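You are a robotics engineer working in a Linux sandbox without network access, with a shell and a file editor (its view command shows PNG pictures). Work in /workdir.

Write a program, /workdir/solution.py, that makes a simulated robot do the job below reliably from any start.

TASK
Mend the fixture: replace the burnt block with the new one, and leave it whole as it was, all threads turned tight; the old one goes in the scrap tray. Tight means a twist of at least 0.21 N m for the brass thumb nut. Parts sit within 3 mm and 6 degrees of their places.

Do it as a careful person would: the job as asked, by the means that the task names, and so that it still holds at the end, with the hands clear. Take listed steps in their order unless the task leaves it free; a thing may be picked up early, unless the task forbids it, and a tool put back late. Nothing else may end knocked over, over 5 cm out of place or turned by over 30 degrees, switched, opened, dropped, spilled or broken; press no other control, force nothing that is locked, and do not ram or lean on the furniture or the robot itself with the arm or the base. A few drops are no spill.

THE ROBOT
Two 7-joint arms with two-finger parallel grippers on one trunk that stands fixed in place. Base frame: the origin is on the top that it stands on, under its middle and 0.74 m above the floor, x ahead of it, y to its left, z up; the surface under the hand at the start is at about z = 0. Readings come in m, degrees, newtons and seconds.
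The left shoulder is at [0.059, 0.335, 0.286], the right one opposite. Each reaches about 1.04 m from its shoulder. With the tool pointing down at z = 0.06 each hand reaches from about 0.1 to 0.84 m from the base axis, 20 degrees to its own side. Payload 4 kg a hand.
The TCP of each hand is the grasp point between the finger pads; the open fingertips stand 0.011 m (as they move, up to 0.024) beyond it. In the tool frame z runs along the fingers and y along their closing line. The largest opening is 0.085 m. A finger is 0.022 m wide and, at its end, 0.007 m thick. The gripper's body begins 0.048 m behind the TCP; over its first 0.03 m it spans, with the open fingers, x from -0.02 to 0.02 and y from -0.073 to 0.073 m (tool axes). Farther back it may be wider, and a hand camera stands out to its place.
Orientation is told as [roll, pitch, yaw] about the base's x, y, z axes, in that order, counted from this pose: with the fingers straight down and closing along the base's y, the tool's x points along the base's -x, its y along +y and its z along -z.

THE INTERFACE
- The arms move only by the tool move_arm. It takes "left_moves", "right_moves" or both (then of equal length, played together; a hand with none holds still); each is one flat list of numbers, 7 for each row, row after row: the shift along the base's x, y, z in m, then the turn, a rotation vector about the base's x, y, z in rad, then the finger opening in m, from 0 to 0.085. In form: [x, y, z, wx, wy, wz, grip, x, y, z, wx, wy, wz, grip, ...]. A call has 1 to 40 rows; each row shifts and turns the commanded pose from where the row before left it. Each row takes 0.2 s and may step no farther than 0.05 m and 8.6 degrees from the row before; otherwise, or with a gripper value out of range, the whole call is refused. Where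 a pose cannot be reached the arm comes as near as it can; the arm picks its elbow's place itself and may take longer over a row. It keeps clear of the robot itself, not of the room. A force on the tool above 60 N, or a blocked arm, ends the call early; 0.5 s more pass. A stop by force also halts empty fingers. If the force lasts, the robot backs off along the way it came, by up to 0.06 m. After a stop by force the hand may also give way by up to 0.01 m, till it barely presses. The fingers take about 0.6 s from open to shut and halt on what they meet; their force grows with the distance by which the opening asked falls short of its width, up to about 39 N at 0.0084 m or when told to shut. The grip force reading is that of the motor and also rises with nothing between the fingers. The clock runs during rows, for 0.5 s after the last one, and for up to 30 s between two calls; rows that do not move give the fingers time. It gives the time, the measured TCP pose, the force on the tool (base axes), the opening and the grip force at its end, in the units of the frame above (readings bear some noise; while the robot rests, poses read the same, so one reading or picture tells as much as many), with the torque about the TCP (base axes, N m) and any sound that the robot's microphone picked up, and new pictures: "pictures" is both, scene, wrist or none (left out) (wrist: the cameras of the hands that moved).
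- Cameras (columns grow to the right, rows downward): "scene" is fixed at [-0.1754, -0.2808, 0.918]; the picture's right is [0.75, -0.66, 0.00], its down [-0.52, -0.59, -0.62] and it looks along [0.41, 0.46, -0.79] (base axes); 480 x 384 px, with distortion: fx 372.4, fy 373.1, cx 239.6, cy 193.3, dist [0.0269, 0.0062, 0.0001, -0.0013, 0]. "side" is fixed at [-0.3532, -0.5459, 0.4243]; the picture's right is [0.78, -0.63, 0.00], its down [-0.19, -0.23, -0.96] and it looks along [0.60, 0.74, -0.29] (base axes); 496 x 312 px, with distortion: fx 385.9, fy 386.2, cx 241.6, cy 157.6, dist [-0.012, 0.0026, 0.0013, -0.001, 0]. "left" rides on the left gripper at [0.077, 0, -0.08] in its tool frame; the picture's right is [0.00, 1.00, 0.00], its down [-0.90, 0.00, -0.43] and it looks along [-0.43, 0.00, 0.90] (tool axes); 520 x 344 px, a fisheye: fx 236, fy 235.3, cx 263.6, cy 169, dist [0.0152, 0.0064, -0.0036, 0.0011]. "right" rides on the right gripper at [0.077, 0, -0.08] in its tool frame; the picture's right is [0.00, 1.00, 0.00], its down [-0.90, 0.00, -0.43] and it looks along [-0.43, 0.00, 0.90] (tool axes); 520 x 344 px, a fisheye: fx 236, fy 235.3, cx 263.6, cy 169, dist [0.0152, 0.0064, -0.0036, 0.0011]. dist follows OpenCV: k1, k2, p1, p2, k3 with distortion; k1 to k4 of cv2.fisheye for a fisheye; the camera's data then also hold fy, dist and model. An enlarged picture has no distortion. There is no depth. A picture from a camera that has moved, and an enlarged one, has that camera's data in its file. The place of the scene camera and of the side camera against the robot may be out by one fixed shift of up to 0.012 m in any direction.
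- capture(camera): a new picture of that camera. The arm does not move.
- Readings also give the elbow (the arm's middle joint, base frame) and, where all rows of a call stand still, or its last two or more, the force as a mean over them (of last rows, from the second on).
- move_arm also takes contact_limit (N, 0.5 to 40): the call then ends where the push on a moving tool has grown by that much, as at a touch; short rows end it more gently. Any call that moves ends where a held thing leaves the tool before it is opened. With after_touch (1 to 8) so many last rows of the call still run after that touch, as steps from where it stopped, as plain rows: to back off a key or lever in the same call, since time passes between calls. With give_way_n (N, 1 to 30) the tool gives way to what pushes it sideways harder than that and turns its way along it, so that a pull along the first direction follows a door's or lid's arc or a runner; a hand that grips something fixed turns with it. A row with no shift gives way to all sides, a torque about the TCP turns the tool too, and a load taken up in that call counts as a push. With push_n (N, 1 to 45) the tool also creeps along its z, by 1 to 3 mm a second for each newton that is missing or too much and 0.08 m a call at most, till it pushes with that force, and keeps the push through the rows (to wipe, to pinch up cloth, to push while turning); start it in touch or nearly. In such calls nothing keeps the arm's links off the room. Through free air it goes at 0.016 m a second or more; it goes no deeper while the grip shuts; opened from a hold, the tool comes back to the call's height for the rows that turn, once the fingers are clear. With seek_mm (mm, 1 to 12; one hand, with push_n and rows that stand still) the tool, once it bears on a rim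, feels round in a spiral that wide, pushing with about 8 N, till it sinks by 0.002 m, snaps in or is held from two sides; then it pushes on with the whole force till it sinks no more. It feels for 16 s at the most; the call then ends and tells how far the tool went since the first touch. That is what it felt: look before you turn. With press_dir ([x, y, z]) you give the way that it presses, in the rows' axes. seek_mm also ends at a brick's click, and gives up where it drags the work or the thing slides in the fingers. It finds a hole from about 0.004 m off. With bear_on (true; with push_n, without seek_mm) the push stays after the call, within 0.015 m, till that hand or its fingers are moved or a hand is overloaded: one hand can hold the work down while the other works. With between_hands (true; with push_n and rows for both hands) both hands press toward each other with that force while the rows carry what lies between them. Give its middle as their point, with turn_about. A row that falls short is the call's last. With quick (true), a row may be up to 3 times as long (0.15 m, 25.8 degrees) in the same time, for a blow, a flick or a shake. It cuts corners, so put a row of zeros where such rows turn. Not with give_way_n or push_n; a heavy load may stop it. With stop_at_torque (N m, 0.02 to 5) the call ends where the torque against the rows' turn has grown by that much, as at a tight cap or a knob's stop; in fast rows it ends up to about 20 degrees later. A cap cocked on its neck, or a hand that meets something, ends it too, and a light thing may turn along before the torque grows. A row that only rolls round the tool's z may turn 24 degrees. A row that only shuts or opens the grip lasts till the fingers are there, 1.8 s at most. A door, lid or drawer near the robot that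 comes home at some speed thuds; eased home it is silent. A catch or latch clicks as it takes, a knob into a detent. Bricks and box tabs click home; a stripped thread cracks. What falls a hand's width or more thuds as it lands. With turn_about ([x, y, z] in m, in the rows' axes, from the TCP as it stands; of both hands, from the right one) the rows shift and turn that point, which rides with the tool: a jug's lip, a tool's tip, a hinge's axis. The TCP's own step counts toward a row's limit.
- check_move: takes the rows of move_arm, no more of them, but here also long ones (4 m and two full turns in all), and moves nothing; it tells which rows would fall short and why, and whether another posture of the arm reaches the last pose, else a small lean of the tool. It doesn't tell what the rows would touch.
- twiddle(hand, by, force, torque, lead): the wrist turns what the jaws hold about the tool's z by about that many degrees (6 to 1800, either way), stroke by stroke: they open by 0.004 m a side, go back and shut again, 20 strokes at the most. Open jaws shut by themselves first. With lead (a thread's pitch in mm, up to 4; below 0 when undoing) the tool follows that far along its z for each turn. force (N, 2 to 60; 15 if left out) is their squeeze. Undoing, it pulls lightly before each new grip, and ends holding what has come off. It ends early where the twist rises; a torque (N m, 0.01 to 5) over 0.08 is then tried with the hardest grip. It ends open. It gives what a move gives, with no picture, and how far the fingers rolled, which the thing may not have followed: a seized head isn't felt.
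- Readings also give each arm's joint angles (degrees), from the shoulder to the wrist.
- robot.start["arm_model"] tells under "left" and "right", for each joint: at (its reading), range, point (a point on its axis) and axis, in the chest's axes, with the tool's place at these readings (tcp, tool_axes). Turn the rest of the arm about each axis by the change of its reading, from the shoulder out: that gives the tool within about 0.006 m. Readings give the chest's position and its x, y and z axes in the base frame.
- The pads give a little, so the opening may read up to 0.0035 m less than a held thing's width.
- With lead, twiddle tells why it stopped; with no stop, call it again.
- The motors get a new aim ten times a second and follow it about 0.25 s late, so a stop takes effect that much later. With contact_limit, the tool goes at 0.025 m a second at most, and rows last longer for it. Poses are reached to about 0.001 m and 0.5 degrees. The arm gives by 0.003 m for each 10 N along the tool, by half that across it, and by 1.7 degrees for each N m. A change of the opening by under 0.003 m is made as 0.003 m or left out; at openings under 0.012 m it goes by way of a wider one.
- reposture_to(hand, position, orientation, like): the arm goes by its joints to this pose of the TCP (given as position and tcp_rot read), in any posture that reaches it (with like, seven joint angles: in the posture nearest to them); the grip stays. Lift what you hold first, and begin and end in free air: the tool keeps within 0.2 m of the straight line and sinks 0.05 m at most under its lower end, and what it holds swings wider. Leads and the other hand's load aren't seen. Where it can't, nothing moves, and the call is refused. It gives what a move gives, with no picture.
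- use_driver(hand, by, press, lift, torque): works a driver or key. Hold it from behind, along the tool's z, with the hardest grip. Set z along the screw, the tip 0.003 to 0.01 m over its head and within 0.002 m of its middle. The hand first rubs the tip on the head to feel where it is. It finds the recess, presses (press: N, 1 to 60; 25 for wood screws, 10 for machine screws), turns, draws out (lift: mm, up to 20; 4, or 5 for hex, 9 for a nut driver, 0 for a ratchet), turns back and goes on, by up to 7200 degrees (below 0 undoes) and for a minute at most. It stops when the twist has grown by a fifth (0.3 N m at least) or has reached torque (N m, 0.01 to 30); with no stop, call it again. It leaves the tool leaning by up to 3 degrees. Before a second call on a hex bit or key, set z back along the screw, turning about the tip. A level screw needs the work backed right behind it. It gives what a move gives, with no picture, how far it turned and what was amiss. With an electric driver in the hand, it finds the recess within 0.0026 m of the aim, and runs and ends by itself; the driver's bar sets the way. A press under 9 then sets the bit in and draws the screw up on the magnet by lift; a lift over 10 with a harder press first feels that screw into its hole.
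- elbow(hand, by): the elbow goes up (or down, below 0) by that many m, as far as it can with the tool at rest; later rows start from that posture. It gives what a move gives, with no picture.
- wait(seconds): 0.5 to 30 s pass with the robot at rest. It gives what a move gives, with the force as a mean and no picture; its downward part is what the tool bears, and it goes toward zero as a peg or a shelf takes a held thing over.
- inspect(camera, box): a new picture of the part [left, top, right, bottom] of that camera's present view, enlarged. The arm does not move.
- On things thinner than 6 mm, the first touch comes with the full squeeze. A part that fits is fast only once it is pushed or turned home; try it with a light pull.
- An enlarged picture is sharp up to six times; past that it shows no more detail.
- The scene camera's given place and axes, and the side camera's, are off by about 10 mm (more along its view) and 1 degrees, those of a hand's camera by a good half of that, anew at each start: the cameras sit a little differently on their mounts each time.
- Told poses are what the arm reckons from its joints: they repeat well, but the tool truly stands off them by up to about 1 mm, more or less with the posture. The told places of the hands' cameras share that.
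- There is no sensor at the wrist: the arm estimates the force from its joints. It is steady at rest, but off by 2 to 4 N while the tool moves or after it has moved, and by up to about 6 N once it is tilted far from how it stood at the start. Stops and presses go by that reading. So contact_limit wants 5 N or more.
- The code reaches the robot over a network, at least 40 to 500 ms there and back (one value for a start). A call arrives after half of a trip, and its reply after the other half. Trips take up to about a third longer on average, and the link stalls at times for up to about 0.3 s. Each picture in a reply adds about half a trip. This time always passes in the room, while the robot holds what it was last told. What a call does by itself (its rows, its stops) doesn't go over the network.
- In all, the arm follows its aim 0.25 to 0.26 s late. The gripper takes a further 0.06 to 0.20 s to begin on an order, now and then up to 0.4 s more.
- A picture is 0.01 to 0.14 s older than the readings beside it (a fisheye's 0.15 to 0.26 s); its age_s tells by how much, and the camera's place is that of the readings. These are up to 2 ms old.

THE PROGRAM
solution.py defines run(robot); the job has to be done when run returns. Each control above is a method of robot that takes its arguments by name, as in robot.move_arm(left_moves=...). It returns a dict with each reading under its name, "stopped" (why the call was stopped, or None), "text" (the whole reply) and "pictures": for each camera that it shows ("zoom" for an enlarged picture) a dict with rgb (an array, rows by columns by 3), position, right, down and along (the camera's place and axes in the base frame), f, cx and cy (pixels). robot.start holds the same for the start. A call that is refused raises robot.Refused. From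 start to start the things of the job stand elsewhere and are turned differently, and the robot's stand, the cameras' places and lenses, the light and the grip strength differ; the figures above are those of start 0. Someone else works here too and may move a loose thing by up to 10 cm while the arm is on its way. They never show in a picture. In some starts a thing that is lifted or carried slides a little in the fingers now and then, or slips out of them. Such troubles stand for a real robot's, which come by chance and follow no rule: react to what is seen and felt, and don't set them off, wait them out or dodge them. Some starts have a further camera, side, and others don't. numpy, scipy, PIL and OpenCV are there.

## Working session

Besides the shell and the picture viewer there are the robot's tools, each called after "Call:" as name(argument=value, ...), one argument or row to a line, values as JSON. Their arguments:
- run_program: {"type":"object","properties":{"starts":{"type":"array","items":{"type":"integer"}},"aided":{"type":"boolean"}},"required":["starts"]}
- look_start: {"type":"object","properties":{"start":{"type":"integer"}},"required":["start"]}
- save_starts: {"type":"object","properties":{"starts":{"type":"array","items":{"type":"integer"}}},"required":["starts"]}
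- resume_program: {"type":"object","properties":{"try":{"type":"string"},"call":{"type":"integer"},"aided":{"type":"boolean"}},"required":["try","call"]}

Start 0 reads:
time: 0.0
left_position: [0.3569, 0.5151, 0.3789]
left_tcp_rot: [-0.1, 0.0, -0.1]
left_force: [0.0, 0.0, 0.0]
left_wrist_torque: [0.0, 0.0, 0.0]
left_opening: 0.0853
left_gripper_force: 0.0
left_joint angles: [-10.4, 4.6, 24.2, 88.8, -2.0, 87.1, -145.2]
left_elbow: [0.095, 0.342, 0.705]
right_position: [0.3731, 0.048, 0.3016]
right_tcp_rot: [0.0, 0.0, 0.0]
right_force: [0.0, 0.0, 0.0]
right_wrist_torque: [0.0, 0.0, 0.0]
right_opening: 0.0853
right_gripper_force: 0.0
right_joint angles: [51.5, 25.4, 2.1, 74.6, -0.9, 80.0, 130.6]
right_elbow: [0.177, -0.192, 0.6662]
chest position: [-0.0001, 0.0, 0.2859]
chest axes: [[1.0, -0.0002, 0.0], [0.0002, 1.0, 0.0], [0.0, 0.0, 1.0]]
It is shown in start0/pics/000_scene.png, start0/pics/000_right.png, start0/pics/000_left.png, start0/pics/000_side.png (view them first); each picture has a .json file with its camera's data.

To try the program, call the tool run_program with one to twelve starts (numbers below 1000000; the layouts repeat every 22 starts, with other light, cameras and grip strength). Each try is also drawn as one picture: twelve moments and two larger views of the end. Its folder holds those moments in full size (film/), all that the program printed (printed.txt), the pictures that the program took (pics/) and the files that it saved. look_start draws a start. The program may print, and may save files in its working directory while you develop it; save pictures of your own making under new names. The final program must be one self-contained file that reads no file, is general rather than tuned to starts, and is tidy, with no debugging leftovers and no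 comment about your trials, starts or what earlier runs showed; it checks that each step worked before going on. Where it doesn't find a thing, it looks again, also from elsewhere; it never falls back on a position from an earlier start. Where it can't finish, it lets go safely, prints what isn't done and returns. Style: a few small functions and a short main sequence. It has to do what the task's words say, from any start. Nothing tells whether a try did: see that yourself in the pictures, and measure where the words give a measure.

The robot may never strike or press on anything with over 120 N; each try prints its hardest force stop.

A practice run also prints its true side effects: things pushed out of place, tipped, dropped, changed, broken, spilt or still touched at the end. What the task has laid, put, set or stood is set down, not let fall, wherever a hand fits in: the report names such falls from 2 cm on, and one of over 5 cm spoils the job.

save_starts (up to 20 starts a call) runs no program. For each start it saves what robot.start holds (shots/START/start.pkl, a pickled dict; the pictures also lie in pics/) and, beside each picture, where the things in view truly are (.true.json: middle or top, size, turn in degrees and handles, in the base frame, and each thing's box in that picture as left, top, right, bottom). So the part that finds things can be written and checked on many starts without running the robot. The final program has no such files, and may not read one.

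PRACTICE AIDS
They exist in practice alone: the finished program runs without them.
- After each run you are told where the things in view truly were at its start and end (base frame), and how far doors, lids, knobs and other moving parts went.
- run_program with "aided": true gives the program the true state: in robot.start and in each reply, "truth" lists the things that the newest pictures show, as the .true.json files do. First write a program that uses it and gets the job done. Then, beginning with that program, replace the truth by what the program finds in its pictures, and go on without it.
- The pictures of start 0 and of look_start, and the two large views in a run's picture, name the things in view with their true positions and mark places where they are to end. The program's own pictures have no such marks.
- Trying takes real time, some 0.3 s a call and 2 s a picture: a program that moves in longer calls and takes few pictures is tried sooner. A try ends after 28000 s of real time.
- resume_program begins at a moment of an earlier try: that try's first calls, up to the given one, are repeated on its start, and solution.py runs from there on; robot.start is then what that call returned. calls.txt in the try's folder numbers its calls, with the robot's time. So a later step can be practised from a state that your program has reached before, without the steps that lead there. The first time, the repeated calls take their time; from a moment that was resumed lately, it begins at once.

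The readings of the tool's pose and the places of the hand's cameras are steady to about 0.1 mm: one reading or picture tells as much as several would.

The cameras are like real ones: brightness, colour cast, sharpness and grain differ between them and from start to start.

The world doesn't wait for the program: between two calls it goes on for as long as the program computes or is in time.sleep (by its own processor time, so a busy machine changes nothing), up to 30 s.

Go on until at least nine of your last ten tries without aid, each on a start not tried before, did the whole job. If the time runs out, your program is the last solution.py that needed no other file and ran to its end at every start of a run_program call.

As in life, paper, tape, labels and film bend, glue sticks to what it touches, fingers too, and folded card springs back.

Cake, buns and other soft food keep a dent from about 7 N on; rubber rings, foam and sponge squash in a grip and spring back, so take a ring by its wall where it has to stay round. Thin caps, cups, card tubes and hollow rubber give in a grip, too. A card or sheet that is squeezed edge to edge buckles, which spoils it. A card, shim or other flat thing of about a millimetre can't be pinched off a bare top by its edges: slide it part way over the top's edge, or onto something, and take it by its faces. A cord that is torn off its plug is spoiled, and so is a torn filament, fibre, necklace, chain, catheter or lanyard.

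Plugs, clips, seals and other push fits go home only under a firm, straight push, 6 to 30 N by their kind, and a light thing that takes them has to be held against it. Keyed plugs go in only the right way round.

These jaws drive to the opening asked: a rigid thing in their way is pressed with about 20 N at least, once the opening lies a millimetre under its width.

```bash
cd /workdir; ls -laR . | head -50; for f in start0/pics/*.json; do echo $f; cat $f; echo; done; nproc; free -g; python3 -c "import cv2, scipy, numpy; print(cv2.__version__, scipy.__version__, numpy.__version__)"; pip list 2>/dev/null | head -80
```

```text
.:
total 16
drwxr-xr-x  4 agent agent 4096 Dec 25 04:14 .
drwxr-xr-x 22 root  root  4096 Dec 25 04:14 ..
drwxr-xr-x  2 agent agent 4096 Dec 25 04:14 pics
drwxr-xr-x  3 agent agent 4096 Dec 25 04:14 start0

./pics:
total 8
drwxr-xr-x 2 agent agent 4096 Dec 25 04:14 .
drwxr-xr-x 4 agent agent 4096 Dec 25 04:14 ..

./start0:
total 12
drwxr-xr-x 3 agent agent 4096 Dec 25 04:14 .
drwxr-xr-x 4 agent agent 4096 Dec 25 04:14 ..
drwxr-xr-x 2 agent agent 4096 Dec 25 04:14 pics

./start0/pics:
total 1004
drwxr-xr-x 2 agent agent   4096 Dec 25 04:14 .
drwxr-xr-x 3 agent agent   4096 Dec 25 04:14 ..
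-rw-r--r-- 1 agent agent    273 Jan  1  1970 000_left.json
-rw-r--r-- 1 agent agent 271326 Jan  1  1970 000_left.png
-rw-r--r-- 1 agent agent    262 Jan  1  1970 000_right.json
-rw-r--r-- 1 agent agent 236148 Jan  1  1970 000_right.png
-rw-r--r-- 1 agent agent    274 Jan  1  1970 000_scene.json
-rw-r--r-- 1 agent agent 261738 Jan  1  1970 000_scene.png
-rw-r--r-- 1 agent agent    276 Jan  1  1970 000_side.json
-rw-r--r-- 1 agent agent 225519 Jan  1  1970 000_side.png
start0/pics/000_left.json
{"position": [0.2802, 0.5161, 0.4596], "right": [0.0017, 1.0, -0.0018], "down": [0.9032, -0.0007, 0.4293], "along": [0.4293, -0.0024, -0.9032], "f": 236.0, "cx": 263.6, "cy": 169.0, "fy": 235.3, "dist": [0.0152, 0.0064, -0.0036, 0.0011], "model": "fisheye", "age_s": 0.209}
start0/pics/000_right.json
{"position": [0.2961, 0.0489, 0.3813], "right": [-0.0, 1.0, -0.0], "down": [0.9028, 0.0001, 0.43], "along": [0.43, 0.0001, -0.9028], "f": 236.0, "cx": 263.6, "cy": 169.0, "fy": 235.3, "dist": [0.0152, 0.0064, -0.0036, 0.0011], "model": "fisheye", "age_s": 0.241}
start0/pics/000_scene.json
{"position": [-0.1754, -0.2808, 0.918], "right": [0.751, -0.6603, 0.0], "down": [-0.5186, -0.5898, -0.619], "along": [0.4088, 0.4649, -0.7854], "f": 372.4, "cx": 239.6, "cy": 193.3, "fy": 373.1, "dist": [0.0269, 0.0062, 0.0001, -0.0013, 0], "model": "radial", "age_s": 0.05}
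start0/pics/000_side.json
{"position": [-0.3532, -0.5459, 0.4243], "right": [0.7765, -0.6302, 0.0], "down": [-0.1858, -0.229, -0.9555], "along": [0.6021, 0.7419, -0.2949], "f": 385.9, "cx": 241.6, "cy": 157.6, "fy": 386.2, "dist": [-0.012, 0.0026, 0.0013, -0.001, 0], "model": "radial", "age_s": 0.104}
2
               total        used        free      shared  buff/cache   available
Mem:               3           0           3           0           0           3
Swap:              0           0           0
4.12.0 1.16.1 2.3.5
```

View /workdir/start0/pics/000_scene.png

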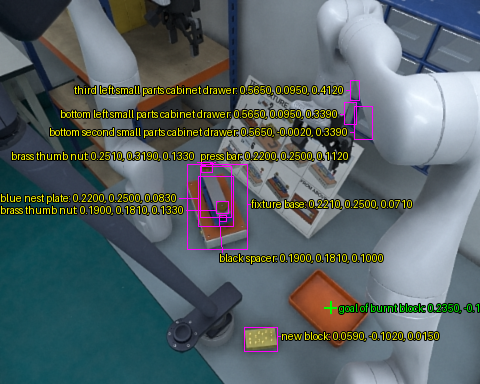

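View /workdir/start0/pics/000_right.png

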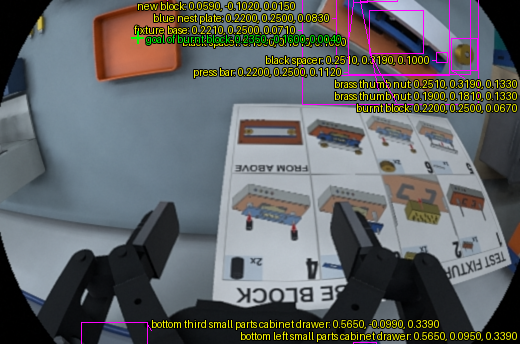

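View /workdir/start0/pics/000_left.png

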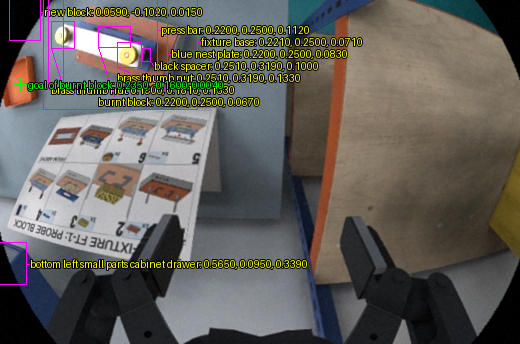

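View /workdir/start0/pics/000_side.png

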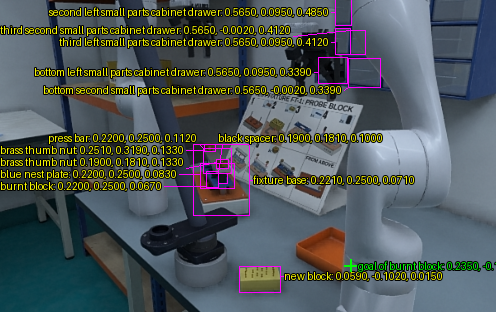

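Call:
save_starts(
  starts=[0,1,2,3,4,5,6,7,8,9,10,11,12,13,14,15,16,17,18,19],
)

```text
shots/0: start.pkl, pics/000_scene.true.json, pics/000_right.true.json, pics/000_left.true.json, pics/000_side.true.json
shots/1: start.pkl, pics/000_scene.true.json, pics/000_right.true.json, pics/000_left.true.json, pics/000_side.true.json
shots/2: start.pkl, pics/000_scene.true.json, pics/000_right.true.json, pics/000_left.true.json, pics/000_side.true.json
shots/3: start.pkl, pics/000_scene.true.json, pics/000_right.true.json, pics/000_left.true.json, pics/000_side.true.json
shots/4: start.pkl, pics/000_scene.true.json, pics/000_right.true.json, pics/000_left.true.json, pics/000_side.true.json
shots/5: start.pkl, pics/000_scene.true.json, pics/000_right.true.json, pics/000_left.true.json, pics/000_side.true.json
shots/6: start.pkl, pics/000_scene.true.json, pics/000_right.true.json, pics/000_left.true.json, pics/000_side.true.json
shots/7: start.pkl, pics/000_scene.true.json, pics/000_right.true.json, pics/000_left.true.json, pics/000_side.true.json
shots/8: start.pkl, pics/000_scene.true.json, pics/000_right.true.json, pics/000_left.true.json, pics/000_side.true.json
shots/9: start.pkl, pics/000_scene.true.json, pics/000_right.true.json, pics/000_left.true.json, pics/000_side.true.json
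shots/10: start.pkl, pics/000_scene.true.json, pics/000_right.true.json, pics/000_left.true.json, pics/000_side.true.json
shots/11: start.pkl, pics/000_scene.true.json, pics/000_right.true.json, pics/000_left.true.json, pics/000_side.true.json
shots/12: start.pkl, pics/000_scene.true.json, pics/000_right.true.json, pics/000_left.true.json, pics/000_side.true.json
shots/13: start.pkl, pics/000_scene.true.json, pics/000_right.true.json, pics/000_left.true.json, pics/000_side.true.json
shots/14: start.pkl, pics/000_scene.true.json, pics/000_right.true.json, pics/000_left.true.json, pics/000_side.true.json
shots/15: start.pkl, pics/000_scene.true.json, pics/000_right.true.json, pics/000_left.true.json, pics/000_side.true.json
shots/16: start.pkl, pics/000_scene.true.json, pics/000_right.true.json, pics/000_left.true.json, pics/000_side.true.json
shots/17: start.pkl, pics/000_scene.true.json, pics/000_right.true.json, pics/000_left.true.json, pics/000_side.true.json
shots/18: start.pkl, pics/000_scene.true.json, pics/000_right.true.json, pics/000_left.true.json, pics/000_side.true.json
shots/19: start.pkl, pics/000_scene.true.json, pics/000_right.true.json, pics/000_left.true.json, pics/000_side.true.json
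```

Call:
save_starts(
  starts=[20,21],
)

```text
shots/20: start.pkl, pics/000_scene.true.json, pics/000_right.true.json, pics/000_left.true.json, pics/000_side.true.json
shots/21: start.pkl, pics/000_scene.true.json, pics/000_right.true.json, pics/000_left.true.json, pics/000_side.true.json
```

```bash
cd /workdir; ls shots/0 shots/0/pics; cat shots/0/pics/000_scene.true.json; echo; cat shots/0/pics/000_right.true.json; echo; python3 -c "
import pickle
d=pickle.load(open('shots/0/start.pkl','rb'))
for k,v in d.items():
    if k=='pictures':
        for kk,vv in v.items(): print(kk,{a:(b if a!='rgb' else b.shape) for a,b in vv.items()})
    else: print(k, ':', v)
"
```

```text
shots/0:
pics
start.pkl

shots/0/pics:
000_left.json
000_left.png
000_left.true.json
000_right.json
000_right.png
000_right.true.json
000_scene.json
000_scene.png
000_scene.true.json
000_side.json
000_side.png
000_side.true.json
{"time_s": 0.0, "things": [{"name": "fixture base", "centre": [0.221, 0.25, 0.071], "size": [0.22, 0.12, 0.141], "yaw": -114.0, "tilt": 0, "foot_top_z": [0.0, 0.141], "box": [187, 164, 247, 249]}, {"name": "new block", "centre": [0.059, -0.102, 0.015], "size": [0.072, 0.04, 0.03], "yaw": -37.0, "tilt": 0, "foot_top_z": [0.0, 0.03], "box": [244, 327, 277, 351]}, {"name": "blue nest plate", "centre": [0.22, 0.25, 0.083], "size": [0.18, 0.052, 0.012], "yaw": -114.0, "tilt": 0, "foot_top_z": [0.077, 0.089], "box": [198, 176, 233, 226]}, {"name": "black spacer", "centre": [0.251, 0.319, 0.1], "size": [0.02, 0.02, 0.03], "yaw": -114.0, "tilt": 0, "foot_top_z": [0.085, 0.115]}, {"name": "black spacer", "centre": [0.19, 0.181, 0.1], "size": [0.02, 0.02, 0.03], "yaw": -114.0, "tilt": 0, "foot_top_z": [0.085, 0.115], "box": [219, 215, 226, 221]}, {"name": "press bar", "centre":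 [0.22, 0.25, 0.112], "size": [0.18, 0.036, 0.026], "yaw": -114.0, "tilt": 0, "foot_top_z": [0.099, 0.125], "box": [200, 166, 231, 217]}, {"name": "brass thumb nut", "centre": [0.251, 0.319, 0.133], "size": [0.028, 0.028, 0.016], "yaw": -114.0, "tilt": 0, "foot_top_z": [0.125, 0.141], "box": [201, 162, 212, 172]}, {"name": "brass thumb nut", "centre": [0.19, 0.181, 0.133], "size": [0.028, 0.028, 0.016], "yaw": -114.0, "tilt": 0, "foot_top_z": [0.125, 0.141], "box": [216, 201, 228, 213]}, {"name": "burnt block", "centre": [0.22, 0.25, 0.067], "size": [0.072, 0.04, 0.03], "yaw": -114.0, "tilt": 0, "foot_top_z": [0.052, 0.082]}, {"name": "scrap tray", "top": [0.235, -0.16, 0.004], "size": [0.152, 0.112], "yaw": -90.0}, {"name": "bottom left small parts cabinet drawer", "centre": [0.565, 0.095, 0.339], "handles": [[0.482, 0.095, 0.354]], "moves": "slides", "axis": [-1.0, 0.0, 0.0], "now": 0.0, "shut_open": [0.0, 0.125], "box": [344, 102, 356, 124]}, {"name": "bottom second small parts cabinet drawer", "centre": [0.565, -0.002, 0.339], "handles": [[0.482, -0.002, 0.354]], "moves": "slides", "axis": [-1.0, 0.0, 0.0], "now": 0.0, "shut_open": [0.0, 0.125], "box": [354, 106, 372, 139]}, {"name": "third left small parts cabinet drawer", "centre": [0.565, 0.095, 0.412], "handles": [[0.482, 0.095, 0.427]], "moves": "slides", "axis": [-1.0, 0.0, 0.0], "now": 0.0, "shut_open": [0.0, 0.125], "box": [350, 80, 359, 100]}, {"name": "third second small parts cabinet drawer", "centre": [0.565, -0.002, 0.412], "handles": [[0.482, -0.002, 0.427]], "moves": "slides", "axis": [-1.0, 0.0, 0.0], "now": 0.0, "shut_open": [0.0, 0.125]}, {"name": "bottom third small parts cabinet drawer", "centre": [0.565, -0.099, 0.339], "handles": [[0.482, -0.099, 0.354]], "moves": "slides", "axis": [-1.0, 0.0, 0.0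], "now": 0.0, "shut_open": [0.0, 0.125]}, {"name": "second left small parts cabinet drawer", "centre": [0.565, 0.095, 0.485], "handles": [[0.482, 0.095, 0.5]], "moves": "slides", "axis": [-1.0, 0.0, 0.0], "now": 0.0, "shut_open": [0.0, 0.125]}]}
{"time_s": 0.0, "things": [{"name": "fixture base", "centre": [0.221, 0.25, 0.071], "size": [0.22, 0.12, 0.141], "yaw": -114.0, "tilt": 0, "foot_top_z": [0.0, 0.141], "box": [302, -45, 478, 104]}, {"name": "new block", "centre": [0.059, -0.102, 0.015], "size": [0.072, 0.04, 0.03], "yaw": -37.0, "tilt": 0, "foot_top_z": [0.0, 0.03], "box": [137, -86, 198, -29]}, {"name": "blue nest plate", "centre": [0.22, 0.25, 0.083], "size": [0.18, 0.052, 0.012], "yaw": -114.0, "tilt": 0, "foot_top_z": [0.077, 0.089], "box": [336, -29, 449, 75]}, {"name": "black spacer", "centre": [0.251, 0.319, 0.1], "size": [0.02, 0.02, 0.03], "yaw": -114.0, "tilt": 0, "foot_top_z": [0.085, 0.115], "box": [436, 52, 447, 62]}, {"name": "black spacer", "centre": [0.19, 0.181, 0.1], "size": [0.02, 0.02, 0.03], "yaw": -114.0, "tilt": 0, "foot_top_z": [0.085, 0.115], "box": [353, -12, 367, 2]}, {"name": "press bar", "centre": [0.22, 0.25, 0.112], "size": [0.18, 0.036, 0.026], "yaw": -114.0, "tilt": 0, "foot_top_z": [0.099, 0.125], "box": [348, -35, 470, 74]}, {"name": "brass thumb nut", "centre": [0.251, 0.319, 0.133], "size": [0.028, 0.028, 0.016], "yaw": -114.0, "tilt": 0, "foot_top_z": [0.125, 0.141], "box": [451, 38, 477, 70]}, {"name": "brass thumb nut", "centre": [0.19, 0.181, 0.133], "size": [0.028, 0.028, 0.016], "yaw": -114.0, "tilt": 0, "foot_top_z": [0.125, 0.141], "box": [360, -33, 397, 1]}, {"name": "burnt block", "centre": [0.22, 0.25, 0.067], "size": [0.072, 0.04, 0.03], "yaw": -114.0, "tilt": 0, "foot_top_z": [0.052, 0.082], "box": [369, 10, 423,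 53]}, {"name": "scrap tray", "top": [0.235, -0.16, 0.004], "size": [0.152, 0.112], "yaw": -90.0}, {"name": "bottom left small parts cabinet drawer", "centre": [0.565, 0.095, 0.339], "handles": [[0.482, 0.095, 0.354]], "moves": "slides", "axis": [-1.0, 0.0, 0.0], "now": 0.0, "shut_open": [0.0, 0.125], "box": [353, 342, 376, 363]}, {"name": "bottom second small parts cabinet drawer", "centre": [0.565, -0.002, 0.339], "handles": [[0.482, -0.002, 0.354]], "moves": "slides", "axis": [-1.0, 0.0, 0.0], "now": 0.0, "shut_open": [0.0, 0.125]}, {"name": "third left small parts cabinet drawer", "centre": [0.565, 0.095, 0.412], "handles": [[0.482, 0.095, 0.427]], "moves": "slides", "axis": [-1.0, 0.0, 0.0], "now": 0.0, "shut_open": [0.0, 0.125]}, {"name": "third second small parts cabinet drawer", "centre": [0.565, -0.002, 0.412], "handles": [[0.482, -0.002, 0.427]], "moves": "slides", "axis": [-1.0, 0.0, 0.0], "now": 0.0, "shut_open": [0.0, 0.125]}, {"name": "bottom third small parts cabinet drawer", "centre": [0.565, -0.099, 0.339], "handles": [[0.482, -0.099, 0.354]], "moves": "slides", "axis": [-1.0, 0.0, 0.0], "now": 0.0, "shut_open": [0.0, 0.125], "box": [81, 322, 147, 383]}, {"name": "second left small parts cabinet drawer", "centre": [0.565, 0.095, 0.485], "handles": [[0.482, 0.095, 0.5]], "moves": "slides", "axis": [-1.0, 0.0, 0.0], "now": 0.0, "shut_open": [0.0, 0.125]}]}
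stopped : None
text : time: 0.0
left_position: [0.3569, 0.5151, 0.3789]
left_tcp_rot: [-0.1, 0.0, -0.1]
left_force: [0.0, 0.0, 0.0]
left_wrist_torque: [0.0, 0.0, 0.0]
left_opening: 0.0853
left_gripper_force: 0.0
left_joint angles: [-10.4, 4.6, 24.2, 88.8, -2.0, 87.1, -145.2]
left_elbow: [0.095, 0.342, 0.705]
right_position: [0.3731, 0.048, 0.3016]
right_tcp_rot: [0.0, 0.0, 0.0]
right_force: [0.0, 0.0, 0.0]
right_wrist_torque: [0.0, 0.0, 0.0]
right_opening: 0.0853
right_gripper_force: 0.0
right_joint angles: [51.5, 25.4, 2.1, 74.6, -0.9, 80.0, 130.6]
right_elbow: [0.177, -0.192, 0.6662]
chest position: [-0.0001, 0.0, 0.2859]
chest axes: [[1.0, -0.0002, 0.0], [0.0002, 1.0, 0.0], [0.0, 0.0, 1.0]]
time : 0.0
left_position : [0.3569, 0.5151, 0.3789]
left_tcp_rot : [-0.1, 0.0, -0.1]
left_force : [0.0, 0.0, 0.0]
left_wrist_torque : [0.0, 0.0, 0.0]
left_opening : 0.0853
left_gripper_force : 0.0
left_joint angles : [-10.4, 4.6, 24.2, 88.8, -2.0, 87.1, -145.2]
left_elbow : [0.095, 0.342, 0.705]
right_position : [0.3731, 0.048, 0.3016]
right_tcp_rot : [0.0, 0.0, 0.0]
right_force : [0.0, 0.0, 0.0]
right_wrist_torque : [0.0, 0.0, 0.0]
right_opening : 0.0853
right_gripper_force : 0.0
right_joint angles : [51.5, 25.4, 2.1, 74.6, -0.9, 80.0, 130.6]
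right_elbow : [0.177, -0.192, 0.6662]
chest position : [-0.0001, 0.0, 0.2859]
chest axes : [[1.0, -0.0002, 0.0], [0.0002, 1.0, 0.0], [0.0, 0.0, 1.0]]
scene {'position': array([-0.1754, -0.2808,  0.918 ]), 'right': array([ 0.751 , -0.6603,  0.    ]), 'down': array([-0.5186, -0.5898, -0.619 ]), 'along': array([ 0.4088,  0.4649, -0.7854]), 'f': 372.4, 'cx': 239.6, 'cy': 193.3, 'fy': 373.1, 'dist': array([ 0.0269,  0.0062,  0.0001, -0.0013,  0.    ]), 'model': 'radial', 'age_s': 0.05, 'rgb': (384, 480, 3)}
right {'position': array([0.2961, 0.0489, 0.3813]), 'right': array([-0.,  1., -0.]), 'down': array([9.028e-01, 1.000e-04, 4.300e-01]), 'along': array([ 4.300e-01,  1.000e-04, -9.028e-01]), 'f': 236.0, 'cx': 263.6, 'cy': 169.0, 'fy': 235.3, 'dist': array([ 0.0152,  0.0064, -0.0036,  0.0011]), 'model': 'fisheye', 'age_s': 0.241, 'rgb': (344, 520, 3)}
left {'position': array([0.2802, 0.5161, 0.4596]), 'right': array([ 0.0017,  1.    , -0.0018]), 'down': array([ 9.032e-01, -7.000e-04,  4.293e-01]), 'along': array([ 0.4293, -0.0024, -0.9032]), 'f': 236.0, 'cx': 263.6, 'cy': 169.0, 'fy': 235.3, 'dist': array([ 0.0152,  0.0064, -0.0036,  0.0011]), 'model': 'fisheye', 'age_s': 0.209, 'rgb': (344, 520, 3)}
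side {'position': array([-0.3532, -0.5459,  0.4243]), 'right': array([ 0.7765, -0.6302,  0.    ]), 'down': array([-0.1858, -0.229 , -0.9555]), 'along': array([ 0.6021,  0.7419, -0.2949]), 'f': 385.9, 'cx': 241.6, 'cy': 157.6, 'fy': 386.2, 'dist': array([-0.012 ,  0.0026,  0.0013, -0.001 ,  0.    ]), 'model': 'radial', 'age_s': 0.104, 'rgb': (312, 496, 3)}
arm_model : {'left': {'at': [-10.43, 4.63, 24.24, 88.76, -1.96, 87.09, -145.25], 'range': [[-175.0, 175.0], [-126.0, 126.0], [-175.0, 175.0], [2.0, 145.0], [-175.0, 175.0], [-117.0, 117.0], [-175.0, 175.0]], 'point': [[0.06, 0.33, -0.1283], [0.059, 0.3353, 0.0], [0.0746, 0.3446, 0.2097], [0.0949, 0.3425, 0.4192], [0.2696, 0.4557, 0.4082], [0.3567, 0.5157, 0.4027], [0.3567, 0.5153, 0.2352]], 'axis': [[0.0, 0.0, -1.0], [-0.181, 0.9835, 0.0], [0.0793, 0.0146, 0.9967], [-0.5674, 0.8228, 0.0331], [0.8211, 0.5684, -0.052], [-0.5692, 0.8222, -0.001], [-0.0004, -0.0015, -1.0]], 'slides': [False, False, False, False, False, False, False], 'tcp': [0.3567, 0.5151, 0.0932], 'tool_axes': [[-1.0, 0.001, 0.0004], [0.001, 1.0, -0.0015], [-0.0004, -0.0015, -1.0]]}, 'right': {'at': [51.53, 25.45, 2.11, 74.57, -0.92, 79.98, 130.57], 'range': [[-175.0, 175.0], [-126.0, 126.0], [-175.0, 175.0], [2.0, 145.0], [-175.0, 175.0], [-117.0, 117.0], [-175.0, 175.0]], 'point': [[0.06, -0.33, -0.1283], [0.0642, -0.3333, 0.0], [0.1254, -0.2665, 0.19], [0.1768, -0.1916, 0.3799], [0.3054, -0.0315, 0.3436], [0.373, 0.0479, 0.3252], [0.3729, 0.048, 0.1577]], 'axis': [[0.0, 0.0, 1.0], [-0.7829, 0.6221, 0.0], [-0.2673, -0.3364, -0.903], [-0.7617, 0.6477, -0.0158], [-0.64, -0.7485, 0.1737], [-0.76, 0.6499, 0.0], [-0.0002, -0.0002, 1.0]], 'slides': [False, False, False, False, False, False, False], 'tcp': [0.3729, 0.0481, 0.0157], 'tool_axes': [[-1.0, -0.0006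, -0.0002], [-0.0006, 1.0, 0.0002], [0.0002, 0.0002, -1.0]]}}
```

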